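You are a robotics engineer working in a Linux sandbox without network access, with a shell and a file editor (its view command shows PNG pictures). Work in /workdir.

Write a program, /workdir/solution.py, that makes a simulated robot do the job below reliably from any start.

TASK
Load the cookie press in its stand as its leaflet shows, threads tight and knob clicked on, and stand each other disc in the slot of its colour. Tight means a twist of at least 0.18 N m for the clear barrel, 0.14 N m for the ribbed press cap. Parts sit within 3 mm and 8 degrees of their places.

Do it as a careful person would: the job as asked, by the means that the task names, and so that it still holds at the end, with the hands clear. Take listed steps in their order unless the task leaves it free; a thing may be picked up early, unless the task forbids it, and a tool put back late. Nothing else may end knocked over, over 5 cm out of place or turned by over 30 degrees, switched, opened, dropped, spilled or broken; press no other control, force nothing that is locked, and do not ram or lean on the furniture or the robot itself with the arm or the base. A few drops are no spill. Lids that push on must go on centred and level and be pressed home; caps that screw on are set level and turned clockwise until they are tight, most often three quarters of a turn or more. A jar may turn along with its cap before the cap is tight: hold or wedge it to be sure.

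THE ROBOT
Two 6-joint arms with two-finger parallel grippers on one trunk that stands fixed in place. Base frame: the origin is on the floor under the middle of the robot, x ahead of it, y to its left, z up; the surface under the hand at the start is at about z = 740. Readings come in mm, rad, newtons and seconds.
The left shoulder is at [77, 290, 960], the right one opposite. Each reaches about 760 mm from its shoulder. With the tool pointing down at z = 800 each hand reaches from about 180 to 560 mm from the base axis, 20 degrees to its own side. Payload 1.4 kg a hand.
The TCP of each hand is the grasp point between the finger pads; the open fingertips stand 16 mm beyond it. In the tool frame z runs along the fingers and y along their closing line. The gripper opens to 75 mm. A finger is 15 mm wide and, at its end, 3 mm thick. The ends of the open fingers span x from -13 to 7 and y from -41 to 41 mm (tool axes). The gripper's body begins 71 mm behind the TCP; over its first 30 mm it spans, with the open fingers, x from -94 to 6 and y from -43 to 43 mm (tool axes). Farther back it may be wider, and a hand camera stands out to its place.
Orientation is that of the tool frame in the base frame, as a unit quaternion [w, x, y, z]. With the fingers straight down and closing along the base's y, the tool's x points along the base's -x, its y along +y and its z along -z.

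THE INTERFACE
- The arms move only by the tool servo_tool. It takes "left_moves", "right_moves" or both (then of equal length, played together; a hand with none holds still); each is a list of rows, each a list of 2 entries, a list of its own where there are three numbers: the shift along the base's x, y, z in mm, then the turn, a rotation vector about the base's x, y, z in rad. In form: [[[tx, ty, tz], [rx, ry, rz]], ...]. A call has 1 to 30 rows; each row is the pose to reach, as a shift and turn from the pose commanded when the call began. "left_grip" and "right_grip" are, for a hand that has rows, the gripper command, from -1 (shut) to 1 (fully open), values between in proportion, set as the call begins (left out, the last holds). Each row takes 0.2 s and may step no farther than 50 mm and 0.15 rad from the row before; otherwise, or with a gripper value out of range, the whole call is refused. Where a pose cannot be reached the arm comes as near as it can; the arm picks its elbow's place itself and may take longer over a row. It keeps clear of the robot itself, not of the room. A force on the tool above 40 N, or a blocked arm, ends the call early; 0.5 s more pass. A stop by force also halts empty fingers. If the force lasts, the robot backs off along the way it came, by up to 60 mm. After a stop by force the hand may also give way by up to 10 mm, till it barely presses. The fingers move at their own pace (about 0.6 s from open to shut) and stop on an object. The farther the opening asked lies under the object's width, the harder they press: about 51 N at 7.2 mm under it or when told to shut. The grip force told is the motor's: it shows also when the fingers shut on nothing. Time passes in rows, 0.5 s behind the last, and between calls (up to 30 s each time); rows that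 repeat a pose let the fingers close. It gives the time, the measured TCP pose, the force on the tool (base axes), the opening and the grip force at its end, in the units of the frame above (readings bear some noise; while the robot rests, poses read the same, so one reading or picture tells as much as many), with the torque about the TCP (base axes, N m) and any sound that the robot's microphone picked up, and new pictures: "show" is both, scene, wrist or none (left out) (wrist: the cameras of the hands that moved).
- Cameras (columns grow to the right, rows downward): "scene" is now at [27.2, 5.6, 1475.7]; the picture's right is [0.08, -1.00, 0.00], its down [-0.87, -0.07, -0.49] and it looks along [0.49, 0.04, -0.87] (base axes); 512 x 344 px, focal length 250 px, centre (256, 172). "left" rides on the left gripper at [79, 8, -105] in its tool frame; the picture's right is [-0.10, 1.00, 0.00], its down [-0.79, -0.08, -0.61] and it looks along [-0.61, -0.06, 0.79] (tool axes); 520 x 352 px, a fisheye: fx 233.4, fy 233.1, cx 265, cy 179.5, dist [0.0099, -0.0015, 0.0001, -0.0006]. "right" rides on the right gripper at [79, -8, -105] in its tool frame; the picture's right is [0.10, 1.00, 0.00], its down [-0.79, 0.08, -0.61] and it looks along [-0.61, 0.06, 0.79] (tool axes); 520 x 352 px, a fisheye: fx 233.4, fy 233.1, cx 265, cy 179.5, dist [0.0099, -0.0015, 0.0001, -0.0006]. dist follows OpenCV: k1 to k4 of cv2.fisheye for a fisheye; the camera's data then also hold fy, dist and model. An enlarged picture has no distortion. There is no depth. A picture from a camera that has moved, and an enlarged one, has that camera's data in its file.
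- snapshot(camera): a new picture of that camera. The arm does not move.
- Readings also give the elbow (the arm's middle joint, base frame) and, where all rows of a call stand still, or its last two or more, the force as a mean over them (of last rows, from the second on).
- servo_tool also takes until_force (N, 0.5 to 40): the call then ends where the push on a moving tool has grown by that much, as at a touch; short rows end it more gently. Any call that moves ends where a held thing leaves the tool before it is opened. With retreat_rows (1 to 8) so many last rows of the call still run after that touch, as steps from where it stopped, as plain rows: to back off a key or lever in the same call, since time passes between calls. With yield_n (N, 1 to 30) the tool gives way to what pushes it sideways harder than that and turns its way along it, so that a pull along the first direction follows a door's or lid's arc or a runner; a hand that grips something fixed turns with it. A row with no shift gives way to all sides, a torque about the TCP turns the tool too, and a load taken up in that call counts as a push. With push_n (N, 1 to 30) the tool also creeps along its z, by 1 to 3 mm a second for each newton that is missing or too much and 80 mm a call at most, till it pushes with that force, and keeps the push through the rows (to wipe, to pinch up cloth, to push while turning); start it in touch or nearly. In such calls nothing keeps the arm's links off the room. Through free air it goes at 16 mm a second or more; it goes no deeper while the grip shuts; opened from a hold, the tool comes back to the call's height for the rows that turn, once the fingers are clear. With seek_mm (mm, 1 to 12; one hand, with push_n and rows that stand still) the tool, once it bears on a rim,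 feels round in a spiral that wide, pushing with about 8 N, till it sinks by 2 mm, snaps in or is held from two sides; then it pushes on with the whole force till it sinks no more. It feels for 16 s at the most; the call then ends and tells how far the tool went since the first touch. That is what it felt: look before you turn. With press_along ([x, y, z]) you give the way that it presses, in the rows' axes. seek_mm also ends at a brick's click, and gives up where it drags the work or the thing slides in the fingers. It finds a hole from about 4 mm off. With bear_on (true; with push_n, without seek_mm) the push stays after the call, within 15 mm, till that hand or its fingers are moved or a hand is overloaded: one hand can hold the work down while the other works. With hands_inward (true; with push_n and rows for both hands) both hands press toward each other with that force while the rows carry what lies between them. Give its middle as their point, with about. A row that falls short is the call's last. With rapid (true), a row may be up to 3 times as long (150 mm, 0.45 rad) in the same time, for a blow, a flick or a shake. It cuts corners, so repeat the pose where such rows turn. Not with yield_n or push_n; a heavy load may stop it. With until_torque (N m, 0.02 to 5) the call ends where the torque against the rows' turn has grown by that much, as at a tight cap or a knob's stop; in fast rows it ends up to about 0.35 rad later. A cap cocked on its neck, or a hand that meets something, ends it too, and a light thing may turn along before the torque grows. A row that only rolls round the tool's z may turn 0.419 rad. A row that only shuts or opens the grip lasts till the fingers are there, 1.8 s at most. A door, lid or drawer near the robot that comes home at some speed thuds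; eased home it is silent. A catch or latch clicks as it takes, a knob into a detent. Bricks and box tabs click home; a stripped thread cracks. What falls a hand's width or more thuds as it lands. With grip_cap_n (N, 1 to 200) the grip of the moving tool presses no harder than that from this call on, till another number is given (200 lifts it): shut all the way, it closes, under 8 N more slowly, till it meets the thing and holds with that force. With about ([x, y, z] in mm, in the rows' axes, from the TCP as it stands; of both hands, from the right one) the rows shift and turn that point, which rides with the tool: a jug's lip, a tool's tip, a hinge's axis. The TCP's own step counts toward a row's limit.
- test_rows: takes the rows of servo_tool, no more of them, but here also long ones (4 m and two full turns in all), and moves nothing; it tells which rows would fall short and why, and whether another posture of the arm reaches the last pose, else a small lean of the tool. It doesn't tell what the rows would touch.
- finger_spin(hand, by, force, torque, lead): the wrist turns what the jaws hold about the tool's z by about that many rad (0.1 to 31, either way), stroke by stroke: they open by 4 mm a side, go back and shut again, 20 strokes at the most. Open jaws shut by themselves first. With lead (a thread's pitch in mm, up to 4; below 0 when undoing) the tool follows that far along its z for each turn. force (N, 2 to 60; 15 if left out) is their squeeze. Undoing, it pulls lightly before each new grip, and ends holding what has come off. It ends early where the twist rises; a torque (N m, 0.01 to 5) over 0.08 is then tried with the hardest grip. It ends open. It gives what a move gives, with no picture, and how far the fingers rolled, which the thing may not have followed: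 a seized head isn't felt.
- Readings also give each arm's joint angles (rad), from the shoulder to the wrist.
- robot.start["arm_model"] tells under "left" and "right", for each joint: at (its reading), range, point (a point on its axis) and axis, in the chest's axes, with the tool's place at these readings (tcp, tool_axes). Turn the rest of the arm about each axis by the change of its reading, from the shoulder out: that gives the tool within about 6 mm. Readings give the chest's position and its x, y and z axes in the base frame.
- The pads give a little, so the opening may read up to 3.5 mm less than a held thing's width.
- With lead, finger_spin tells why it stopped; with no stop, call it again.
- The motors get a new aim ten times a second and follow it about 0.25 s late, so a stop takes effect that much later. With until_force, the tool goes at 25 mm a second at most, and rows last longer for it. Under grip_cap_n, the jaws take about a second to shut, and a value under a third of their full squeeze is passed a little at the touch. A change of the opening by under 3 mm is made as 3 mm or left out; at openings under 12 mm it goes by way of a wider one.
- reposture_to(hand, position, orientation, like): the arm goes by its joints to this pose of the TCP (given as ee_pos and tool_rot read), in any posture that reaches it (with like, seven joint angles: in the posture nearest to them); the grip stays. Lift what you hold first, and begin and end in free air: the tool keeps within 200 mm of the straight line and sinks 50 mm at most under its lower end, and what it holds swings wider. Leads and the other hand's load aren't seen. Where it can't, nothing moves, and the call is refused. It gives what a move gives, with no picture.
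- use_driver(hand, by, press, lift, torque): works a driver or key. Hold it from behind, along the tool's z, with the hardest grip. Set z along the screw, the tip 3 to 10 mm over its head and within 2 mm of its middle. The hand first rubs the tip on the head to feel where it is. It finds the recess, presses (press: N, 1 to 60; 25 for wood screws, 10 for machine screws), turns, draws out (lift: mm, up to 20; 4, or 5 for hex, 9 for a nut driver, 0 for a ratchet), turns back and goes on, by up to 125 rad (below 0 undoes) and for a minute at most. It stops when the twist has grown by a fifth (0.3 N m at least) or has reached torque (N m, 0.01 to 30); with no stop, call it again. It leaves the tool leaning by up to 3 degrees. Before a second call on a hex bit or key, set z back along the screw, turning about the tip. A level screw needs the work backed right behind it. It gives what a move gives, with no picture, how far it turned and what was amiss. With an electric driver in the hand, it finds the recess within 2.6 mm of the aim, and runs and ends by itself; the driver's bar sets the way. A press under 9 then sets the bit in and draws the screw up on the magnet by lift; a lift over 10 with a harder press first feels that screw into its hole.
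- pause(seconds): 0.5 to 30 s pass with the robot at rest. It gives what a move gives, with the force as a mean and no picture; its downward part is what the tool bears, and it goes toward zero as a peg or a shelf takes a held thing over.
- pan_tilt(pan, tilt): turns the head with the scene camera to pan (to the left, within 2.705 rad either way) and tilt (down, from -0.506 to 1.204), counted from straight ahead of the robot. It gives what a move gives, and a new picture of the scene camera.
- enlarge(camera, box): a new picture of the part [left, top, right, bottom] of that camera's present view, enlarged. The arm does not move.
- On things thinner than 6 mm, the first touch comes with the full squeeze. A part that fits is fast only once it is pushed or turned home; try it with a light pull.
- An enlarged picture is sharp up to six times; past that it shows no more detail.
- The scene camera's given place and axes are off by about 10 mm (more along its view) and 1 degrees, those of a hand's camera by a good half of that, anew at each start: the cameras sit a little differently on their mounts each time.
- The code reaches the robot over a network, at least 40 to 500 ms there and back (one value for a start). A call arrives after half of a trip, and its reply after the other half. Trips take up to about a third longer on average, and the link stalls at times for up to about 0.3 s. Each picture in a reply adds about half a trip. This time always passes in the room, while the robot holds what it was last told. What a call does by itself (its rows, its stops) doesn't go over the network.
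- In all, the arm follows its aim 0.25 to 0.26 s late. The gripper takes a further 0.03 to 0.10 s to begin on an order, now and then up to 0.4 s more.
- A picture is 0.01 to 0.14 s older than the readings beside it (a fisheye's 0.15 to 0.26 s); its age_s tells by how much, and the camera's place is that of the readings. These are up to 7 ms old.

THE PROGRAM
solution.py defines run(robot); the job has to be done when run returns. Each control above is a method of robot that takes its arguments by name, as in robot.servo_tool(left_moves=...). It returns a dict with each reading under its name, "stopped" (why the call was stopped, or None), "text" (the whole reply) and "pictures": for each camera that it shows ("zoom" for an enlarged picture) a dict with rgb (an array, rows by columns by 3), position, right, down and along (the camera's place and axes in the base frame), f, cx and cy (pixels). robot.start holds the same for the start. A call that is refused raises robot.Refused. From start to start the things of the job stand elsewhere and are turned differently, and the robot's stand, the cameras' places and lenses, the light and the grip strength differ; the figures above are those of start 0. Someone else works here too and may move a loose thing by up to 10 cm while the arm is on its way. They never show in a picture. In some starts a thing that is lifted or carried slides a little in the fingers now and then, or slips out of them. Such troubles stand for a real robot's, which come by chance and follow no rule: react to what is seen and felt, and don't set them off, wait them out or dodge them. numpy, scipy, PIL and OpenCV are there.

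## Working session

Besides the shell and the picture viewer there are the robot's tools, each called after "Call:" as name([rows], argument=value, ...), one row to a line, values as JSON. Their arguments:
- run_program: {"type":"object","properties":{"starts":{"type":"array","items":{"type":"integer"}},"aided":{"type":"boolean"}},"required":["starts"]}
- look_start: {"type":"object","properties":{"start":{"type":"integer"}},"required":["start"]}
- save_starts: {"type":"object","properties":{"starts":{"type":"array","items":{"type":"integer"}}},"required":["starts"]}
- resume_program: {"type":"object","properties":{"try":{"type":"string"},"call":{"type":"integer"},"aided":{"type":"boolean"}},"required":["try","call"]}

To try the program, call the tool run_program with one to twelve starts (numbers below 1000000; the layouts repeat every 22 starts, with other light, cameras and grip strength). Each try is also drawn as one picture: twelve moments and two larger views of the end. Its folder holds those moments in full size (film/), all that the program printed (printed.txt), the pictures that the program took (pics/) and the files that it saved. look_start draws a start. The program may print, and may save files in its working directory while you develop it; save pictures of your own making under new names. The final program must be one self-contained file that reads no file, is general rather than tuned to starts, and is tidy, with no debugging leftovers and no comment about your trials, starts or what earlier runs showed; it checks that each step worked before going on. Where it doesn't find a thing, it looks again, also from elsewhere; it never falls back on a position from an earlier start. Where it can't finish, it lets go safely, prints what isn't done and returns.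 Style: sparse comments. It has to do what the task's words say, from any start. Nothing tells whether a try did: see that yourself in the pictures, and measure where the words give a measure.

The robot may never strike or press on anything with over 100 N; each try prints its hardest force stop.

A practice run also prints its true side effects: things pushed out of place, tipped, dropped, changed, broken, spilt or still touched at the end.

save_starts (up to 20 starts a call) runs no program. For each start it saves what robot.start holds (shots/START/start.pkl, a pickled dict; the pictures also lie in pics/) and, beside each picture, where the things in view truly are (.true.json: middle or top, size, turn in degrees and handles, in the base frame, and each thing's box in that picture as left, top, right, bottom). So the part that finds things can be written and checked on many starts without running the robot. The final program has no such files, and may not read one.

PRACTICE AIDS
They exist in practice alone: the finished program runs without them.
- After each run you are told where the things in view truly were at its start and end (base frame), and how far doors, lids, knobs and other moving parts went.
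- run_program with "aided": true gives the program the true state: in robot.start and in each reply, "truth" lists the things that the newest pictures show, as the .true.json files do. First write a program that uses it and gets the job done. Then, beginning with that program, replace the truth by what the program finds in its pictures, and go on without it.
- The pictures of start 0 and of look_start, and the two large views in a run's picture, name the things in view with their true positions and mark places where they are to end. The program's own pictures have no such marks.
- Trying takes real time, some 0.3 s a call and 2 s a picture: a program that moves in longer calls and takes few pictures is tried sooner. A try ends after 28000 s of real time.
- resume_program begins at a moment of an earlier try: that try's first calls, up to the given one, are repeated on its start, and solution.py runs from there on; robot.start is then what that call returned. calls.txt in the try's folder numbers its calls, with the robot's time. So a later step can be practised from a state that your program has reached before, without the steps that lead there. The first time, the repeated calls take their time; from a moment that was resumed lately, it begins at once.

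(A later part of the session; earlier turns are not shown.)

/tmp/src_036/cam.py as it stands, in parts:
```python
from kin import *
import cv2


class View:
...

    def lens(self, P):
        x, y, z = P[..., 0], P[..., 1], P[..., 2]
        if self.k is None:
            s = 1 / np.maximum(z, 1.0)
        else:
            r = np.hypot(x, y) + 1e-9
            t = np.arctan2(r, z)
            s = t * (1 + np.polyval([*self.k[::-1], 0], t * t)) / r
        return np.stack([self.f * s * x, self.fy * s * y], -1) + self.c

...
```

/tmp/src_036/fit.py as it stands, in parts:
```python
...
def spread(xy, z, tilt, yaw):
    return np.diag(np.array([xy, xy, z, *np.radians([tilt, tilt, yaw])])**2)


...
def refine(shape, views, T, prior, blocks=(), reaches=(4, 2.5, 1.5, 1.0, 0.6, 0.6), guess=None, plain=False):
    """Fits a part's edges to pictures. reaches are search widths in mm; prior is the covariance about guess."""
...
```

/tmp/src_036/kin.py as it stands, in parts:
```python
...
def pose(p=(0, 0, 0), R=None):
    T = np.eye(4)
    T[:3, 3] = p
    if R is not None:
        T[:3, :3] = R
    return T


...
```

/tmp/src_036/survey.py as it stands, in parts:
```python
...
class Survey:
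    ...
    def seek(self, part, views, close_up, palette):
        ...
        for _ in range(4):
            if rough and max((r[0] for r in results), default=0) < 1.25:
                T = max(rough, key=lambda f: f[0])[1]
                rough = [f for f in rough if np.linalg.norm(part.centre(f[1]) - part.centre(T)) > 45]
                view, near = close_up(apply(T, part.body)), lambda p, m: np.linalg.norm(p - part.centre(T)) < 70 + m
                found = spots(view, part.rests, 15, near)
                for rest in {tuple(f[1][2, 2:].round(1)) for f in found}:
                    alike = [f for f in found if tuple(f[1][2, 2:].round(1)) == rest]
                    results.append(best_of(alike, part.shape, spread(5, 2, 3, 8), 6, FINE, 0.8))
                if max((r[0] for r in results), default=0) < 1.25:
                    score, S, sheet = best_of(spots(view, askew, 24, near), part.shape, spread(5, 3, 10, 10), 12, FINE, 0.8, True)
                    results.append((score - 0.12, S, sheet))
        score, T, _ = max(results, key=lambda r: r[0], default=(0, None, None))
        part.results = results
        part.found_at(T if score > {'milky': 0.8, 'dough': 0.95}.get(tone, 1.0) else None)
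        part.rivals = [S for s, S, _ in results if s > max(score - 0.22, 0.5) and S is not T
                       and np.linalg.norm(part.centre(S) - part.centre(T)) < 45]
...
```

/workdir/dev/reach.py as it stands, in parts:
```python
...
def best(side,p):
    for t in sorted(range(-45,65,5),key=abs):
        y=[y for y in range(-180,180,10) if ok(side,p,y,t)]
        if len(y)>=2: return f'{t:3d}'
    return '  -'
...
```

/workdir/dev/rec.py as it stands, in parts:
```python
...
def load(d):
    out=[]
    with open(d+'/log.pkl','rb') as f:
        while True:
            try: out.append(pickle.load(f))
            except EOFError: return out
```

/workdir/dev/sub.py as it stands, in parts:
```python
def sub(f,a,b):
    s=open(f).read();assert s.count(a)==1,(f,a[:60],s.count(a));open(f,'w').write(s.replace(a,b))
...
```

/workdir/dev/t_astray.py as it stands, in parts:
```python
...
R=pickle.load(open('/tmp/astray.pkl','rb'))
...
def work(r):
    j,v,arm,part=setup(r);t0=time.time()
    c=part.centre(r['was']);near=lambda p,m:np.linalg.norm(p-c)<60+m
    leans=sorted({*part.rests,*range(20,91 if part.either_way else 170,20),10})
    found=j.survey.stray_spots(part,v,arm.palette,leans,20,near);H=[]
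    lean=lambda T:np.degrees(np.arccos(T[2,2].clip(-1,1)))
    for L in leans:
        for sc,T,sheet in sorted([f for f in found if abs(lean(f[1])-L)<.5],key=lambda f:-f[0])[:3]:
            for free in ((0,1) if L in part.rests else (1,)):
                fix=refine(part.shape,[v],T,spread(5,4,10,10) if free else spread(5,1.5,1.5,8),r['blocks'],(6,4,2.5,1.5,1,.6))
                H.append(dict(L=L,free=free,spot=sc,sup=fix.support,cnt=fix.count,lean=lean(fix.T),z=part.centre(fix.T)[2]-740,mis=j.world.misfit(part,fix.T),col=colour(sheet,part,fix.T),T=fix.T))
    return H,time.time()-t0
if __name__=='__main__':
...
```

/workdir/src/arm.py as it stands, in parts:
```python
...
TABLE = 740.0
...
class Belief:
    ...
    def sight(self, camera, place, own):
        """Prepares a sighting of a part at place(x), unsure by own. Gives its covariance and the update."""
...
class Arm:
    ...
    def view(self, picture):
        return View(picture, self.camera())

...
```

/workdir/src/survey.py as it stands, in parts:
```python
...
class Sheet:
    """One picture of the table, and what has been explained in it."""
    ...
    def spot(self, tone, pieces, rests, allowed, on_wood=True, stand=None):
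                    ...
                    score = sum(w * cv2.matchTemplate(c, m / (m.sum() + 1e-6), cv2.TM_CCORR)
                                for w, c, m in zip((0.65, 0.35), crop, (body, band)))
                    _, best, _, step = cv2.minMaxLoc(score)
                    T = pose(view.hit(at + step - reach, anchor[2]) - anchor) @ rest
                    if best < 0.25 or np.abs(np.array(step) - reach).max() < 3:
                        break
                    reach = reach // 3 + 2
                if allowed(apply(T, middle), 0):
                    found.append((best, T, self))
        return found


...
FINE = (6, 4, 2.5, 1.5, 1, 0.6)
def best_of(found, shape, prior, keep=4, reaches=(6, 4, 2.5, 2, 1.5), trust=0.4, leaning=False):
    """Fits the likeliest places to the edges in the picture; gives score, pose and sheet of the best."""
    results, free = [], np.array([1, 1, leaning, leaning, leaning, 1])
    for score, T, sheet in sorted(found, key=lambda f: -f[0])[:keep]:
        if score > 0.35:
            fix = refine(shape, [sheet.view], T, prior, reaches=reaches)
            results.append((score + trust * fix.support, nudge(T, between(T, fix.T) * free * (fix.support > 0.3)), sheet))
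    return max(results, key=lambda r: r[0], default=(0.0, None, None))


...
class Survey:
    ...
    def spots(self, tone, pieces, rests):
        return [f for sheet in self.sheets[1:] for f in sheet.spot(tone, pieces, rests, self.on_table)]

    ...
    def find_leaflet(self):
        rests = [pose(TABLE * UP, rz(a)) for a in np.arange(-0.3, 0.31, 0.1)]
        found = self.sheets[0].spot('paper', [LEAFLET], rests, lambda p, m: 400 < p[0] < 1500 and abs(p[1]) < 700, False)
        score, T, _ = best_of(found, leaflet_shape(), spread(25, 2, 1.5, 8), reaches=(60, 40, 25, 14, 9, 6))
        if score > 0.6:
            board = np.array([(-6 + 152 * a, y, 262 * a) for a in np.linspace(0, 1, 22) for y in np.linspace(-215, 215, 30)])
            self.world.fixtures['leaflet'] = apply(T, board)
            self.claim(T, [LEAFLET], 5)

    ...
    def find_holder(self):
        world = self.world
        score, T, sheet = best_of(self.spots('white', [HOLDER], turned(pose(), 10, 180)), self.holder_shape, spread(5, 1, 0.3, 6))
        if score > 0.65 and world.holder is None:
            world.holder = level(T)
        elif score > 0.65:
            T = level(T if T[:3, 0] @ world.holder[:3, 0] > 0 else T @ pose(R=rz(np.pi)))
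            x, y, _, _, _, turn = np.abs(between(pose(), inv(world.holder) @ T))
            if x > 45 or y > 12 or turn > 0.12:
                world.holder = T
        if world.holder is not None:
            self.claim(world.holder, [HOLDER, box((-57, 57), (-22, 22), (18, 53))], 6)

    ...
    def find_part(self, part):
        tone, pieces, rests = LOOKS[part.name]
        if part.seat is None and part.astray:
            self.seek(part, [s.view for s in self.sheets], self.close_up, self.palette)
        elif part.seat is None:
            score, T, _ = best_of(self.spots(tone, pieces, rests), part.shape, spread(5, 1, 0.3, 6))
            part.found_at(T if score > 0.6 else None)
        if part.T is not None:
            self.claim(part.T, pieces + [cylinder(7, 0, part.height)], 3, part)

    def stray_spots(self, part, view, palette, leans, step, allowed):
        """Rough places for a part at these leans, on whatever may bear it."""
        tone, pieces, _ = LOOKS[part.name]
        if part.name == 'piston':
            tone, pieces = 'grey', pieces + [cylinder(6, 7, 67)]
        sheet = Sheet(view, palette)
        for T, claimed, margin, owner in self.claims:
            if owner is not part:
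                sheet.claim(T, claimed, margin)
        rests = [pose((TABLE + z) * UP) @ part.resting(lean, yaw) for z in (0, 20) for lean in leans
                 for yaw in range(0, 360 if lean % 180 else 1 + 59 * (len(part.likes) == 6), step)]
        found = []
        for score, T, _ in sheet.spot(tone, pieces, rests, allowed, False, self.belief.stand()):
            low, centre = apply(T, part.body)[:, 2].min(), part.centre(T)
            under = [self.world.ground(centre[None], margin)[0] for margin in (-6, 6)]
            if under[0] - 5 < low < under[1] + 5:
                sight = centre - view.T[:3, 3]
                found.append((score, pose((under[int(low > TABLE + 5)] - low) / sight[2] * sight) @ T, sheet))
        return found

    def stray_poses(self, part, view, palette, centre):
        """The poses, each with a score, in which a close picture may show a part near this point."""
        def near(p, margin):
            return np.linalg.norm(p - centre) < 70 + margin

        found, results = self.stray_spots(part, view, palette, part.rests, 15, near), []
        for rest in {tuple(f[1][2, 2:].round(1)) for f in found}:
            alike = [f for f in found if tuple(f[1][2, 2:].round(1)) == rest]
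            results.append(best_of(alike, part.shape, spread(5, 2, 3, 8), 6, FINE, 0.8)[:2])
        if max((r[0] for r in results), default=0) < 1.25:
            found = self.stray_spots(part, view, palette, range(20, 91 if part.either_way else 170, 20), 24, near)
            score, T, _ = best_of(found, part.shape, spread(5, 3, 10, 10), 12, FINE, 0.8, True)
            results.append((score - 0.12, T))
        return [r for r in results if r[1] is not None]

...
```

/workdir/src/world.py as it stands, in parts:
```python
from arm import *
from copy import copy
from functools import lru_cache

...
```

```bash
ps aux | grep t_astray | head -9 | awk '{print $3,$4,$10}'; free -m
```

```text
0.0 5.0 0:00
27.9 6.7 8:22
27.9 7.4 8:22
27.9 6.7 8:23
27.8 8.0 8:22
28.0 7.4 8:24
28.1 7.3 8:26
27.9 8.0 8:23
0.0 0.0 0:00
               total        used        free      shared  buff/cache   available
Mem:            3984        1504        1983          13         745        2480
Swap:              0           0           0
```

```bash
kill -- -$(cat /tmp/bash_jobs.1000/46bcf7166098/pid); cd /workdir && . dev/env; cat > /tmp/e.py <<'E'
from sub import *
S,C='src/survey.py','src/cam.py'
sub(C,"import cv2\n","import cv2\nfrom copy import copy\n")
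sub(C,"    def lens(self, P):",'''    def reduced(self, k):
        small = copy(self)
        small.rgb, small.blurred = cv2.resize(self.rgb, None, fx=k, fy=k, interpolation=cv2.INTER_AREA), {}
        small.f, small.fy, small.c, (small.h, small.w) = k * self.f, k * self.fy, k * (self.c + 0.5) - 0.5, small.rgb.shape[:2]
        return small

    def lens(self, P):''')
sub('src/world.py',"from copy import copy\n","")
sub(S,"        sheet = Sheet(view, palette)\n        for T, claimed","        sheet = Sheet(view.reduced(min(1.5 * (view.T[2, 3] - TABLE) / view.f, 1)), palette)\n        for T, claimed")
sub(S,"found.append((score, pose((under[int(low > TABLE + 5)] - low) / sight[2] * sight) @ T, sheet))","found.append((score, pose((under[int(low > TABLE + 5)] - low) / sight[2] * sight) @ T, view))")
sub(S,"found.append((best, T, self))","found.append((best, T, view))")
sub(S,'''gives score, pose and sheet of the best."""''','''gives the score and the pose of the best."""''')
sub(S,"for score, T, sheet in sorted(found","for score, T, view in sorted(found")
sub(S,"fix = refine(shape, [sheet.view], T, prior, reaches=reaches)","fix = refine(shape, [view], T, prior, reaches=reaches)")
sub(S,"* free * (fix.support > 0.3)), sheet))","* free * (fix.support > 0.3))))")
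sub(S,"default=(0.0, None, None))","default=(0.0, None))")
sub(S,"score, T, _ = best_of(found, leaflet","score, T = best_of(found, leaflet")
sub(S,"score, T, sheet = best_of(self.spots('white'","score, T = best_of(self.spots('white'")
sub(S,"score, T, _ = best_of(self.spots(tone","score, T = best_of(self.spots(tone")
sub(S,"6, FINE, 0.8)[:2])","6, FINE, 0.8))")
sub(S,"score, T, _ = best_of(found, part.shape, spread(5, 3, 10","score, T = best_of(found, part.shape, spread(5, 3, 10")
sub('dev/t_astray.py',"for sc,T,sheet in sorted(","for sc,T,_ in sorted(")
sub('dev/t_astray.py',";H=[]\n",";H=[];t1=time.time()-t0;sheet=Sheet(v.reduced(min(3*(v.T[2,3]-740)/v.f,1)),arm.palette)\n")
sub('dev/t_astray.py',"return H,time.time()-t0","return H,time.time()-t0,t1")
sub('dev/t_astray.py',"Pool(7)","Pool(2)")
E
python3 /tmp/e.py; cat > /tmp/t.py <<'E'
from t_astray import *
for i in (5,60,100):
    t=time.time();H,a,b=work(R[i]);print(R[i]['name'],len(H),a,b,time.time()-t)
E
OMP_NUM_THREADS=1 timeout 500 python3 /tmp/t.py
```

```text
clear barrel 37 12.010154008865356 11.130704641342163 12.10730504989624
shell disc 25 1.194812536239624 0.8761141300201416 1.2810165882110596
palm knob 43 1.8588142395019531 1.2793724536895752 1.9255750179290771
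```

```bash
cd /workdir && . dev/env; time OMP_NUM_THREADS=1 timeout 570 python3 dev/t_astray.py 2>&1 | tail -5
```

```text
[  3.12   6.93  14.65]
real	3m57.692s
user	7m49.486s
sys	0m2.009s
```

```bash
cd /workdir && . dev/env; cat > /tmp/t.py <<'E'
import pickle,numpy as np,itertools
R=pickle.load(open('/tmp/astray.pkl','rb'));O=pickle.load(open('/tmp/astray_h.pkl','rb'))
SYM=('disc','dough','barrel')
def ok(r,h):
    t=r['truth']['tilt'];l=h['lean']
    if any(s in r['name'] for s in SYM+('ring',)): t=min(t,180-t);l=min(l,180-l)
    return abs(t-l)<6 and abs(h['z']-(r['truth']['centre'][2]-740))<6.5
print('reachable',sum(any(ok(r,h) for h in o[0]) for r,o in zip(R,O)),len(R))
print('none:',[(i,r['name'][:5],r['truth']['tilt'],r['truth']['centre'][2]-740,len(o[0])) for i,(r,o) in enumerate(zip(R,O)) if not any(ok(r,h) for h in o[0])])
def score(h,m,a,b,c,d,e):
    return h['sup']+a*h['cnt']/m+b*(h['col'][0]-h['col'][1])-c*h['free']-d*max(h['mis']-2.5,0)+e*h['spot']
res=[]
for w in itertools.product((0,.5,1,2),(0,.5,1),(0,.05,.1,.2),(0,.03,.08),(0,.5,1)):
    n=0;bad=[]
    for i,(r,o) in enumerate(zip(R,O)):
        H=o[0]
        if not H: continue
        m=max(h['cnt'] for h in H)+1
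        if ok(r,max(H,key=lambda h:score(h,m,*w))): n+=1
        else: bad.append(i)
    res.append((n,w,bad))
res.sort(key=lambda r:-r[0])
for r in res[:8]: print(r)
w=res[0][1]
for i in res[0][2]:
    r=R[i];H=O[i][0];m=max(h['cnt'] for h in H)+1
    f=lambda h:'L%d f%d %.0f/%.0f sup%.2f/%d col%.2f-%.2f mis%.0f'%(h['L'],h['free'],h['lean'],h['z'],h['sup'],h['cnt'],*h['col'],h['mis'])
    good=[h for h in H if ok(r,h)]
    print(i,r['run'][-11:],r['n'],r['name'][:5],r['truth']['tilt'],r['truth']['centre'][2]-740,'|',f(max(H,key=lambda h:score(h,m,*w))),'|',good and f(max(good,key=lambda h:score(h,m,*w))))
E
python3 /tmp/t.py
```

```text
reachable 125 129
none: [(21, 'heart', 90, 46.0, 21), (22, 'heart', 90, 46.0, 21), (49, 'clear', 180, 47.0, 15), (53, 'shell', 180, 19.0, 0)]
(113, (0, 0.5, 0.05, 0.08, 0.5), [3, 18, 19, 21, 22, 29, 30, 40, 42, 49, 54, 80, 93, 102, 104])
(113, (0, 0.5, 0.1, 0.03, 0), [3, 18, 19, 21, 22, 29, 30, 42, 43, 49, 54, 80, 93, 102, 104])
(113, (0, 0.5, 0.1, 0.08, 0), [3, 18, 19, 21, 22, 29, 30, 42, 43, 49, 54, 80, 93, 102, 104])
(113, (0, 1, 0.05, 0.08, 0), [3, 18, 19, 21, 22, 29, 30, 40, 42, 49, 54, 80, 93, 102, 104])
(113, (0, 1, 0.1, 0.08, 0), [3, 18, 19, 21, 22, 29, 30, 40, 42, 49, 54, 80, 93, 102, 104])
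(113, (0, 1, 0.1, 0.08, 0.5), [3, 18, 19, 21, 22, 29, 30, 40, 42, 49, 54, 80, 93, 102, 104])
(113, (0, 1, 0.2, 0.03, 0), [3, 18, 21, 22, 29, 30, 40, 42, 43, 49, 54, 80, 93, 102, 104])
(113, (0, 1, 0.2, 0.08, 0), [3, 18, 21, 22, 29, 30, 40, 42, 43, 49, 54, 80, 93, 102, 104])
3 027_start67 99 clear 72 37.0 | L60 f1 61/41 sup0.34/64 col0.82-0.02 mis3 | L80 f1 75/35 sup0.25/48 col0.84-0.11 mis1
18 027_start68 304 palm  180 36.0 | L0 f0 1/36 sup0.43/39 col0.94-0.74 mis0 | L180 f0 179/35 sup0.40/50 col0.95-0.79 mis1
19 027_start68 307 palm  180 36.0 | L160 f1 158/37 sup0.51/64 col0.95-0.55 mis2 | L180 f0 179/36 sup0.37/46 col0.97-0.56 mis0
21 027_start68 401 heart 90 46.0 | L90 f0 90/24 sup0.48/23 col0.44-0.00 mis1 | []
22 027_start68 403 heart 90 46.0 | L90 f1 90/24 sup0.55/39 col0.62-0.00 mis6 | []
29 027_start72 373 shell 180 1.0 | L20 f1 22/10 sup0.60/28 col0.55-0.00 mis1 | L0 f0 0/1 sup0.26/14 col0.16-0.00 mis1
30 027_start72 384 shell 180 1.0 | L40 f1 32/19 sup0.60/24 col0.46-0.00 mis0 | L0 f0 0/1 sup0.33/26 col0.19-0.00 mis1
40 034_start77 300 palm  0 14.0 | L140 f1 141/21 sup0.26/19 col0.13-0.06 mis1 | L0 f0 0/14 sup0.15/13 col0.12-0.01 mis0
42 036_start83 250 clear 104 57.0 | L120 f1 120/65 sup0.16/30 col0.78-0.11 mis3 | L80 f1 78/57 sup0.22/36 col0.77-0.38 mis1
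49 036_start83 362 clear 180 47.0 | L160 f1 163/51 sup0.27/42 col0.89-0.36 mis1 | []
54 037_start69 127 shell 0 1.0 | L90 f0 90/24 sup0.23/11 col0.32-0.01 mis0 | L0 f0 0/1 sup0.13/11 col0.12-0.00 mis0
80 037_start75 431 pisto 81 26.0 | L10 f1 10/42 sup0.30/39 col0.64-0.14 mis0 | L80 f1 80/24 sup0.24/27 col0.49-0.18 mis3
93 037_start88 243 dough 0 25.0 | L60 f1 64/30 sup0.16/13 col0.78-0.01 mis1 | L0 f0 0/25 sup0.06/6 col0.43-0.03 mis0
102 037_start94 73 tree  0 19.0 | L140 f1 142/24 sup0.92/44 col0.86-0.01 mis0 | L0 f0 1/20 sup0.36/35 col0.85-0.12 mis3
104 037_start94 89 tree  7 4.0 | L160 f1 170/12 sup0.96/46 col0.86-0.00 mis0 | L0 f1 4/2 sup0.47/45 col0.86-0.12 mis1
```

```bash
cd /workdir; ls; wc -l src/*.py; cat dev/env; cat src/survey.py
```

```text
dev
pics
runs
shots
solution.py
src
start0
   354 src/arm.py
    51 src/cam.py
   230 src/fit.py
   634 src/job.py
    90 src/kin.py
   185 src/plan.py
   186 src/shape.py
   468 src/survey.py
   343 src/world.py
  2541 total
from world import *
from scipy.optimize import linear_sum_assignment

# ranges of: warmth (0 grey, 1 as the table), pinkness, and brightness against the table
TONES = {
    'table': ((0.72, 1.45), (-0.16, 0.2), (-0.7, 0.35)),
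    'slate': ((-0.7, 0.25), (-0.25, 0.3), (-2.5, -0.05)),
    'black': ((-0.7, 0.6), (-0.3, 0.4), (-3.5, -0.25)),
    'white': ((-0.5, 0.35), (-0.2, 0.2), (0.22, 1.2)),
    'paper': ((-0.5, 0.25), (-0.14, 0.18), (0.05, 1.2)),
    'milky': ((-0.5, 0.5), (-0.2, 0.2), (-0.15, 0.4)),
    'dough': ((0.45, 1.45), (-0.7, -0.27), (-0.3, 0.9)),
    'grey': ((-0.5, 0.65), (-0.25, 0.3), (-2.0, 1.2)),
    'red': ((0.5, 4), (0.62, 5), (-2.5, 0.3)),
    'green': ((-2, 0.5), (-5, -0.9), (-1, 0.9)),
    'pink': ((-0.6, 0.7), (0.4, 1.8), (-0.5, 0.7)),
    'blue': ((-6, -0.9), (-1.2, 0.8), (-1, 0.8)),
    'yellow': ((1.2, 4), (-2.2, -0.45), (-0.5, 0.9)),
    'orange': ((1.45, 4), (-0.3, 0.85), (-0.6, 0.6)),
}


def chroma(rgb):
    l = np.log(rgb + 8.0)
    return np.stack([l[..., 0] - l[..., 1], l[..., 2] - l[..., 1], l[..., 1]], -1)


def inside(view, uv):
    return (uv > 1).all(-1) & (uv < [view.w - 2, view.h - 2]).all(-1)


class Palette:
    """Tells colours apart against those of the table and of white things, as one camera shows them."""

    def __init__(self, view, other=None):
        uv = view.px(lattice((250, -350, TABLE), (900, 350, TABLE), 6))
        seen = chroma(sample(smooth(view, 0.8), uv[inside(view, uv)]))
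        self.table = np.median(seen[seen[:, 0] - seen[:, 1] > 0.4], 0)
        pale = seen[(seen[:, 2] > self.table[2] + 0.2) & (seen[:, 1] > self.table[1] + 0.15)]
        self.grey = np.median(pale, 0) if len(pale) > 20 else self.table + [-0.22, 0.27, 0.43]
        if other is not None:
            self.grey = self.table + other.grey - other.table

    def tones(self, rgb):
        c = chroma(rgb) - [*self.grey[:2], self.table[2]]
        a, b = (self.table - self.grey)[:2] / np.sum((self.table - self.grey)[:2]**2)
        return c @ np.array([[a, -b, 0], [b, a, 0], [0, 0, 1]])

    def share(self, tones, name):
        low, high = np.array(TONES[name]).T
        return np.clip(np.minimum(tones - low, high - tones) / (0.2, 0.1, 0.16) + 0.5, 0, 1).prod(-1).astype(np.float32)


def cylinder(r, z0, z1):
    return np.vstack([spokes(20) * r + z * UP for z in (z0, z1)])


def paint(view, T, pieces, corner=(0, 0), size=None):
    """The pixels that convex pieces at T cover."""
    mask = np.zeros(size or (view.h, view.w), np.uint8)
    for piece in pieces:
        uv = ((view.px(apply(T, piece)) - corner) * 8).clip(-3e4, 3e4).astype(np.int32)
        cv2.fillConvexPoly(mask, cv2.convexHull(uv), 255, cv2.LINE_AA, 3)
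    return mask.astype(np.float32) / 255


def grown(mask, pixels):
    return cv2.dilate(mask, cv2.getStructuringElement(cv2.MORPH_ELLIPSE, (2 * int(pixels) + 1,) * 2))


class Sheet:
    """One picture of the table, and what has been explained in it."""

    def __init__(self, view, palette):
        self.view, self.palette = view, palette
        self.tones = palette.tones(smooth(view, 0.6))
        self.wood = palette.share(self.tones, 'table')
        self.taken = np.zeros_like(self.wood)

    def scale(self, p):
        return self.view.f / np.linalg.norm(p - self.view.T[:3, 3])

    def claim(self, T, pieces, margin=2):
        self.taken = np.maximum(self.taken, grown(paint(self.view, T, pieces), margin * self.scale(T[:3, 3])))

    def oddness(self, T, pieces):
        """Where pieces of one colour lie in the picture, and how unlike that colour each pixel is."""
        area = paint(self.view, T, pieces)
        usual = np.median(self.tones[area > 0.5], axis=0) if area.max() > 0.5 else 0
        return area, np.clip(np.linalg.norm((self.tones - usual) / (0.7, 0.45, 0.4), axis=-1) * 2 - 1.5, 0, 1).astype(np.float32)

    def spot(self, tone, pieces, rests, allowed, on_wood=True, stand=None):
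        """Places where pieces in one of their resting poses cover a patch of the tone, with a score for each."""
        view, found = self.view, []
        share = self.palette.share(self.tones, tone)
        if stand is not None:
            area, odd = self.oddness(stand, [STAND])
            share = np.where(area > 0.1, odd * (1 - self.wood) if tone in ('black', 'milky', 'grey') else share, share)
        share = share * (1 - self.taken)
        ground = (self.wood if on_wood else 1 - share) * (1 - self.taken) + 0.6 * self.taken - share
        points = np.vstack(pieces)
        middle = (points.min(0) + points.max(0)) / 2
        size = np.ptp(points, axis=0).max()
        gap = np.ones((1 + 2 * int(size * self.scale([450, 0, TABLE]) / 45),) * 2)
        patches = cv2.morphologyEx((share > 0.5).astype(np.uint8), cv2.MORPH_CLOSE, gap)
        _, _, stats, centres = cv2.connectedComponentsWithStats(patches)
        for box, uv in zip(stats[1:], centres[1:]):
            k = self.scale(view.hit(uv, TABLE))
            if box[4] < 0.02 * (size * k)**2 or not allowed(view.hit(uv, TABLE), max(box[2:4]) / k / 2):
                continue
            for rest in rests:
                anchor = apply(rest, middle)
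                T, reach = pose(view.hit(uv, anchor[2]) - anchor) @ rest, max(box[2:4]) // 2 + 3
                for _ in range(3):
                    at = view.px(apply(T, middle))
                    half = int(min(np.abs(view.px(apply(T, points)) - at).max() + 9 * k + 2, 400))
                    corner = at.round() - half
                    body = paint(view, T, pieces, corner, (2 * half + 1,) * 2)
                    band = grown(body, max(6 * k, 2)) - grown(body, 1)
                    crop = [cv2.getRectSubPix(cv2.copyMakeBorder(m, 1, 1, 1, 1, cv2.BORDER_CONSTANT, value=0),
                                              (2 * (half + reach) + 1,) * 2, tuple(at.round() + 1)) for m in (share + 0.5 * self.taken, ground)]
                    score = sum(w * cv2.matchTemplate(c, m / (m.sum() + 1e-6), cv2.TM_CCORR)
                                for w, c, m in zip((0.65, 0.35), crop, (body, band)))
                    _, best, _, step = cv2.minMaxLoc(score)
                    T = pose(view.hit(at + step - reach, anchor[2]) - anchor) @ rest
                    if best < 0.25 or np.abs(np.array(step) - reach).max() < 3:
                        break
                    reach = reach // 3 + 2
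                if allowed(apply(T, middle), 0):
                    found.append((best, T, view))
        return found


def turned(rest, step, span=360):
    return [pose(TABLE * UP, rz(np.radians(a))) @ rest for a in range(0, span, step)]


LEAFLET = np.array([[0, -210, 0], [0, 210, 0], [152, 210, 260], [152, -210, 260]], float)
HOLDER = box((-72, 72), (-32, 32), (0, 18))
STAND = box((-140, 140), (-48, 48), (0, DECK))
RING_WALL = [np.vstack([hexagon(flats, z)[[i - 1, i]] for flats in (56.5, 42) for z in (0, 21)]) for i in range(6)]

# for each part: its tone, the pieces that show it, and the ways it can rest on the table
LOOKS = {
    'press cap': ('red', [cylinder(29, 0, 16)], turned(pose(), 360)),
    'nozzle ring': ('red', RING_WALL, turned(pose(), 15, 60)),
    'tree disc': ('green', [cylinder(24, 0, 3)], turned(pose(18 * UP), 360)),
    'palm knob': ('black', [cylinder(19, 14, 25), cylinder(11.6, 0, 14)], turned(pose(), 360)),
    'dough log': ('dough', [cylinder(19, 0, 50)], turned(pose(), 360)),
    'clear barrel': ('milky', [cylinder(24, 0, 95)], turned(pose(24 * UP, ry(np.pi / 2)), 12, 180) + turned(pose(), 360)),
    'piston': ('white', [cylinder(20, 0, 6.6)], turned(pose(), 360)),
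    **{name: (tone, [cylinder(24, 0, 3)], []) for name, tone in zip(SPARES, ('yellow', 'pink', 'blue', 'orange'))},
}


def leaflet_shape():
    s = Shape()
    a, b, c, d = LEAFLET
    s.fixed = [line(a, b, [-1, 0, -1], COOL, 40), line(c, d, [1, 0, 1], BRIGHT, 10, 0.2)]
    for foot, top, k in ((a, d, -1), (b, c, 1)):
        knee = 0.7 * foot + 0.3 * top
        s.fixed += [line(foot, knee, [0, k, 0], COOL, 12), line(knee, top, [0, k, 0], BRIGHT, 8, 0.3)]
    return s


def holder_shape():
    s = Shape()
    box_sides(s, rectangle(72, 32), 0, 18, BLUE, 14, weight=0.7)
    s.solids = [prism(rectangle(71, 31), 0.4, 17.6)]
    s.fixed = [outline(rectangle(2.6, 23, (x, 0)) + 18 * UP, DARK, 5, 0.5)[np.r_[2, 5:10, 12, 15:20]] for x in POCKETS]
    return s


FINE = (6, 4, 2.5, 1.5, 1, 0.6)


def best_of(found, shape, prior, keep=4, reaches=(6, 4, 2.5, 2, 1.5), trust=0.4, leaning=False):
    """Fits the likeliest places to the edges in the picture; gives the score and the pose of the best."""
    results, free = [], np.array([1, 1, leaning, leaning, leaning, 1])
    for score, T, view in sorted(found, key=lambda f: -f[0])[:keep]:
        if score > 0.35:
            fix = refine(shape, [view], T, prior, reaches=reaches)
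            results.append((score + trust * fix.support, nudge(T, between(T, fix.T) * free * (fix.support > 0.3))))
    return max(results, key=lambda r: r[0], default=(0.0, None))


HUES = {name: spokes(1, np.radians(angle))[0, :2] for name, angle in zip(SPARES, (-25, 70, 180, 12))}


def hue_of(palette, view, points, weaker=65):
    """The strongest colour among these points, as warmth and pinkness."""
    uv = view.px(points)
    ok = inside(view, uv)
    if ok.sum() < 0.5 * len(uv):
        return np.zeros(2)
    tones = palette.tones(sample(smooth(view, 0.6), uv[ok]))[:, :2]
    strength = np.linalg.norm(tones, axis=1)
    return tones[strength >= np.percentile(strength, weaker)].mean(0)


def pair_up(names, hues):
    """Which of the hues belongs to each of the named discs."""
    wanted, hues = np.array([HUES[n] for n in names]), np.array(hues)
    rows, columns = linear_sum_assignment(-wanted @ (hues / np.maximum(np.linalg.norm(hues, axis=1, keepdims=True), 0.5)).T)
    return {names[r]: c for r, c in zip(rows, columns)}


def rim_hue(palette, view, T):
    """The colour of the near rim of a disc that stands at T, low enough to have its stand behind it."""
    eye = apply(inv(T), view.T[:3, 3]) * [1, 1, 0]
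    rim = spokes(90) * 23
    rim = rim[(np.abs(rim @ T[2, :3] + 2) < 7) & (rim @ np.cross(T[2, :3], UP) * (eye @ np.cross(T[2, :3], UP)) > 0)]
    return hue_of(palette, view, apply(T, np.vstack([rim + z * UP for z in np.arange(-2.5, 6, 0.5)])), 85)


def tone_share(palette, view, points, blocks, tone):
    """How many of those of the points that are in sight show the tone."""
    uv = view.px(points[~hidden(points, view.T[:3, 3], blocks)])
    uv = uv[inside(view, uv)]
    return palette.share(palette.tones(sample(smooth(view, 0.8), uv)), tone).mean() if len(uv) > 3 else np.nan


def suits(name, hue):
    return hue @ HUES[name] > max(0.75 * np.linalg.norm(hue), 0.4)


def in_area(p, margin):
    return 150 - margin < p[0] < 850 + margin and -560 - margin < p[1] < 560 + margin


class Survey:
    """Reads the head camera's pictures into the world."""

    def __init__(self, robot, world):
        self.robot, self.world, self.belief = robot, world, world.belief
        self.stand_shape, self.holder_shape = stand_shape(), holder_shape()
        self.pictures = self.sheets = self.claims = self.palette = None

    def shoot(self, pan):
        wide = self.robot.pan_tilt(pan=pan, tilt=1.03)['pictures']['scene']
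        view = View(wide)
        self.pictures = [wide]
        for sides in ((-60, 480), (-480, 60)):
            uv = view.px(box((180, 780), sides, (TABLE, TABLE + 30)))
            low, high = np.maximum(uv.min(0), 0), np.minimum(uv.max(0), [view.w, view.h])
            self.pictures.append(self.robot.enlarge(camera='scene', box=np.r_[low, high].round().tolist())['pictures']['zoom'])

    def camera(self, x=None):
        return nudge(View(self.pictures[0]).T, (self.belief.x if x is None else x)[Belief.HEAD])

    def read(self, *held):
        views = [View(p, self.camera()) for p in self.pictures]
        self.palette = self.palette or Palette(views[0])
        self.sheets, self.claims = [Sheet(v, self.palette) for v in views], []
        self.find_leaflet()
        self.find_table()
        if not self.find_stand():
            return False
        self.find_holder()
        parts = [p for p in map(self.world.parts.get, LOOKS) if p not in held]
        self.fill_pockets([p for p in parts if not p.astray], self.hue_at)
        for part in sorted(parts, key=lambda p: p.astray):
            if part not in self.world.pockets.values():
                self.find_part(part)
        self.fill_pockets([p for p in parts if p.T is None and not p.disowned], self.hue_at)
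        self.find_clutter()
        return True

    def claim(self, T, pieces, margin=2, owner=None):
        self.claims.append((T, pieces, margin, owner))
        for sheet in self.sheets:
            sheet.claim(T, pieces, margin)

    def close_up(self, points):
        uv = self.sheets[0].view.px(points)
        half = np.maximum(np.ptp(uv, axis=0).max() / 2 + 8, 30) * np.array([1.5, 1])
        middle = np.clip((uv.min(0) + uv.max(0)) / 2, half, self.pictures[0]['rgb'].shape[1::-1] - half)
        reply = self.robot.enlarge(camera='scene', box=np.r_[middle - half, middle + half].round().tolist())
        return View(reply['pictures']['zoom'], self.camera())

    def spots(self, tone, pieces, rests):
        return [f for sheet in self.sheets[1:] for f in sheet.spot(tone, pieces, rests, self.on_table)]

    def on_table(self, p, margin):
        return in_area(p, margin) and cv2.pointPolygonTest(self.world.table, tuple(p[:2]), True) > -margin - 5

    def find_leaflet(self):
        rests = [pose(TABLE * UP, rz(a)) for a in np.arange(-0.3, 0.31, 0.1)]
        found = self.sheets[0].spot('paper', [LEAFLET], rests, lambda p, m: 400 < p[0] < 1500 and abs(p[1]) < 700, False)
        score, T = best_of(found, leaflet_shape(), spread(25, 2, 1.5, 8), reaches=(60, 40, 25, 14, 9, 6))
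        if score > 0.6:
            board = np.array([(-6 + 152 * a, y, 262 * a) for a in np.linspace(0, 1, 22) for y in np.linspace(-215, 215, 30)])
            self.world.fixtures['leaflet'] = apply(T, board)
            self.claim(T, [LEAFLET], 5)

    def find_table(self):
        sheet = self.sheets[0]
        wood = (sheet.wood > 0.5) & (sheet.tones[..., 2] > -0.28)
        wood = cv2.morphologyEx(wood.astype(np.uint8), cv2.MORPH_OPEN, np.ones((3, 3)))
        _, labels = cv2.connectedComponents(wood)
        uv = sheet.view.px(lattice((280, -300, TABLE), (600, 300, TABLE), 20)).astype(int)
        top = np.bincount(labels[uv[:, 1], uv[:, 0]], minlength=2)[1:].argmax() + 1
        P = sheet.view.hit(np.argwhere(labels == top)[:, ::-1], TABLE)
        self.world.table = cv2.convexHull(P[(P[:, 0] < 1100) & (np.abs(P[:, 1]) < 900), :2].astype(np.float32))

    def find_stand(self):
        wide = self.sheets[0]
        found = sorted(wide.spot('slate', [STAND], turned(pose(), 10, 180), self.on_table), key=lambda f: -f[0])[:2]
        views = [s.view for s in self.sheets[1:]]
        placed_parts = [s for p in self.world.parts.values() if p.seat is not None for s in placed(p.T, [p.planes])]
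        unsure = spread(15, 20, 1, 6) if self.belief.stand0 is None else spread(8, 2, 0.3, 6)
        fixes = [refine(self.stand_shape, views, T @ pose(R=rz(a)), unsure, placed_parts, (9, 9, 6, 4, 2.5, 2, 1.5))
                 for score, T, _ in found if score > 0.45 for a in (0, np.pi)]
        best = max(fixes, key=lambda f: f.count, default=None)
        if best is None or best.support < 0.3:
            return False
        if self.belief.stand0 is None or np.linalg.norm(between(self.belief.stand(), best.T) * [1, 1, 0, 0, 0, 150]) > 9:
            self.belief.reset_stand(level(best.T))
            prior, update = self.belief.sight(self.camera, self.belief.stand, np.zeros((6, 6)))
            update(refine(self.stand_shape, views, best.T, prior, placed_parts, (2.5, 2, 1.5), self.belief.stand()))
            for sheet in self.sheets:
                sheet.view.T = self.camera()
        stand = self.belief.stand()
        self.world.settle()
        for part in self.world.lodgers.values():
            self.claim(part.T, [part.body], 3)
        self.claim(stand, [cylinder(38, 0, 30) + SOCKET * [1, 1, 0]], 3)
        for sheet in self.sheets:
            sheet.claim(stand, [STAND], 3)
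        if not self.world.slots:
            hues = [max((hue_of(self.palette, v, apply(stand, spokes(16) * 8 + [x, -36, DECK])) for v in views),
                        key=np.linalg.norm) for x in SLOTS]
            self.world.slots = pair_up(list(HUES), hues)
        return True

    def find_holder(self):
        world = self.world
        score, T = best_of(self.spots('white', [HOLDER], turned(pose(), 10, 180)), self.holder_shape, spread(5, 1, 0.3, 6))
        if score > 0.65 and world.holder is None:
            world.holder = level(T)
        elif score > 0.65:
            T = level(T if T[:3, 0] @ world.holder[:3, 0] > 0 else T @ pose(R=rz(np.pi)))
            x, y, _, _, _, turn = np.abs(between(pose(), inv(world.holder) @ T))
            if x > 45 or y > 12 or turn > 0.12:
                world.holder = T
        if world.holder is not None:
            self.claim(world.holder, [HOLDER, box((-57, 57), (-22, 22), (18, 53))], 6)

    def hue_at(self, T):
        face = np.vstack([spokes(24) * r + 1.5 * UP for r in (15, 20, 23)])
        return max((hue_of(self.palette, s.view, apply(T, face[face[:, 0] < -4])) for s in self.sheets[1:]), key=np.linalg.norm)

    def fill_pockets(self, parts, hue_at):
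        """Looks for the loose discs among these parts in the holder's free pockets."""
        world = self.world
        lost = [p.name for p in parts if p.name in HUES and world.loose(p) and world.holder is not None]
        free = [k for k in range(4) if k not in world.pockets and lost]
        hues = [hue_at(world.holder @ pocket(k)) for k in free]
        for name, i in pair_up(lost, hues).items() if lost else ():
            if suits(name, hues[i]):
                world.pockets[free[i]] = world.parts[name]
        world.settle()

    def find_part(self, part):
        tone, pieces, rests = LOOKS[part.name]
        if part.seat is None and part.astray:
            self.seek(part, [s.view for s in self.sheets], self.close_up, self.palette)
        elif part.seat is None:
            score, T = best_of(self.spots(tone, pieces, rests), part.shape, spread(5, 1, 0.3, 6))
            part.found_at(T if score > 0.6 else None)
        if part.T is not None:
            self.claim(part.T, pieces + [cylinder(7, 0, part.height)], 3, part)

    def stray_spots(self, part, view, palette, leans, step, allowed):
        """Rough places for a part at these leans, on whatever may bear it."""
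        tone, pieces, _ = LOOKS[part.name]
        if part.name == 'piston':
            tone, pieces = 'grey', pieces + [cylinder(6, 7, 67)]
        sheet = Sheet(view.reduced(min(1.5 * (view.T[2, 3] - TABLE) / view.f, 1)), palette)
        for T, claimed, margin, owner in self.claims:
            if owner is not part:
                sheet.claim(T, claimed, margin)
        rests = [pose((TABLE + z) * UP) @ part.resting(lean, yaw) for z in (0, 20) for lean in leans
                 for yaw in range(0, 360 if lean % 180 else 1 + 59 * (len(part.likes) == 6), step)]
        found = []
        for score, T, _ in sheet.spot(tone, pieces, rests, allowed, False, self.belief.stand()):
            low, centre = apply(T, part.body)[:, 2].min(), part.centre(T)
            under = [self.world.ground(centre[None], margin)[0] for margin in (-6, 6)]
            if under[0] - 5 < low < under[1] + 5:
                sight = centre - view.T[:3, 3]
                found.append((score, pose((under[int(low > TABLE + 5)] - low) / sight[2] * sight) @ T, view))
        return found

    def stray_poses(self, part, view, palette, centre):
        """The poses, each with a score, in which a close picture may show a part near this point."""
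        def near(p, margin):
            return np.linalg.norm(p - centre) < 70 + margin

        found, results = self.stray_spots(part, view, palette, part.rests, 15, near), []
        for rest in {tuple(f[1][2, 2:].round(1)) for f in found}:
            alike = [f for f in found if tuple(f[1][2, 2:].round(1)) == rest]
            results.append(best_of(alike, part.shape, spread(5, 2, 3, 8), 6, FINE, 0.8))
        if max((r[0] for r in results), default=0) < 1.25:
            found = self.stray_spots(part, view, palette, range(20, 91 if part.either_way else 170, 20), 24, near)
            score, T = best_of(found, part.shape, spread(5, 3, 10, 10), 12, FINE, 0.8, True)
            results.append((score - 0.12, T))
        return [r for r in results if r[1] is not None]

    def seek(self, part, views, close_up, palette):
        """Looks closely for a part that may lie any way up."""
        rough = [f for view in views for f in self.stray_spots(part, view, palette, part.rests, 30, self.on_table) if f[0] > 0.42]
        results = []
        for _ in range(4):
            if rough and max((r[0] for r in results), default=0) < 1.25:
                T = max(rough, key=lambda f: f[0])[1]
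                rough = [f for f in rough if np.linalg.norm(part.centre(f[1]) - part.centre(T)) > 45]
                results += self.stray_poses(part, close_up(apply(T, part.body)), palette, part.centre(T))
        score, T = max(results, key=lambda r: r[0], default=(0, None))
        part.results = results
        part.found_at(T if score > {'clear barrel': 0.8, 'dough log': 0.95}.get(part.name, 1.0) else None)
        part.rivals = [S for s, S in results if s > max(score - 0.22, 0.5) and S is not T
                       and np.linalg.norm(part.centre(S) - part.centre(T)) < 45]

    def find_clutter(self):
        """Whatever else stands on the table, as high as its outline in the picture allows."""
        low = []
        self.world.track_rest()
        if self.world.rest is not None:
            self.claim(self.world.rest, [cylinder(30, 0, 18)], 4)
            low.append(apply(self.world.rest, np.vstack([shell(30, 0, 3), shell(12, 3, 15)])))
        coaster = [cylinder(34, 0, 4)]
        for score, T, _ in self.spots('white', coaster, turned(pose(), 360)):
            if score > 0.65:
                self.claim(T, coaster, 4)
                low.append(apply(T, shell(34, 0, 4)))
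        sheet = self.sheets[0]
        other = cv2.blur(((sheet.wood < 0.3) & (sheet.taken < 0.3)).astype(np.float32), (2, 2))
        ground = lattice((210, -600, TABLE), (900, 700, TABLE), 9)
        ground = ground[[cv2.pointPolygonTest(self.world.table, tuple(p[:2]), True) > 14 for p in ground]]
        columns = ground[:, None] + np.arange(1, 150, 9)[:, None] * UP
        filled = np.cumprod(sample(other, sheet.view.px(columns))[..., 0] > 0.6, axis=1).astype(bool)
        self.world.fixtures['clutter'] = np.vstack([columns[filled]] + low)


def thread_scores(view, T):
    """How well the barrel's end at the origin of T shows a thread that starts 1.5 or 3 mm in, for each angle of that start."""
    eye = apply(inv(T), view.T[:3, 3])
    a, z = np.arctan2(eye[1], eye[0]) + np.radians(np.arange(-50, 51, 2)), np.arange(-6, 18, 0.1)[:, None]
    wall = np.stack(np.broadcast_arrays(24 * np.cos(a), 24 * np.sin(a), z), -1)
    strip = sample(smooth(view, 1.0, True), view.px(apply(T, wall)))
    step = np.median(np.linalg.norm(strip[6:106] - strip[:100], axis=2), axis=1)
    rim = np.argmax(step > 0.5 * step.max())
    rim += step[rim:rim + 6].argmax() + 3
    blue = strip[..., 2]
    lines = np.tanh((blue - np.maximum(np.roll(blue, 13, 0), np.roll(blue, -13, 0))) / 12)
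    helix = rim + ((a / (2 * np.pi) - np.arange(60)[:, None] / 60) % 1 * 30).round().astype(int)
    return [np.max([(lines[helix + k, np.arange(len(a))] + lines[helix + k + 30, np.arange(len(a))]).mean(1)
                    for k in (gap - 3, gap, gap + 3)], axis=0) for gap in (15, 30)]


def uprightness(part, foot_view, top_view):
    """Above zero if the barrel's ends are as its pose has them: the thread starts farther from the rim at the top."""
    right = wrong = 0
    for T in swivelled(part.T, part.centre(), range(-4, 5)):
        foot = thread_scores(foot_view, T)
        top = np.roll(np.flip(thread_scores(top_view, T @ part.flip), 1), 1, 1)
        right, wrong = max(right, (foot[0] + top[1]).max()), max(wrong, (foot[1] + top[0]).max())
    return right - wrong
```

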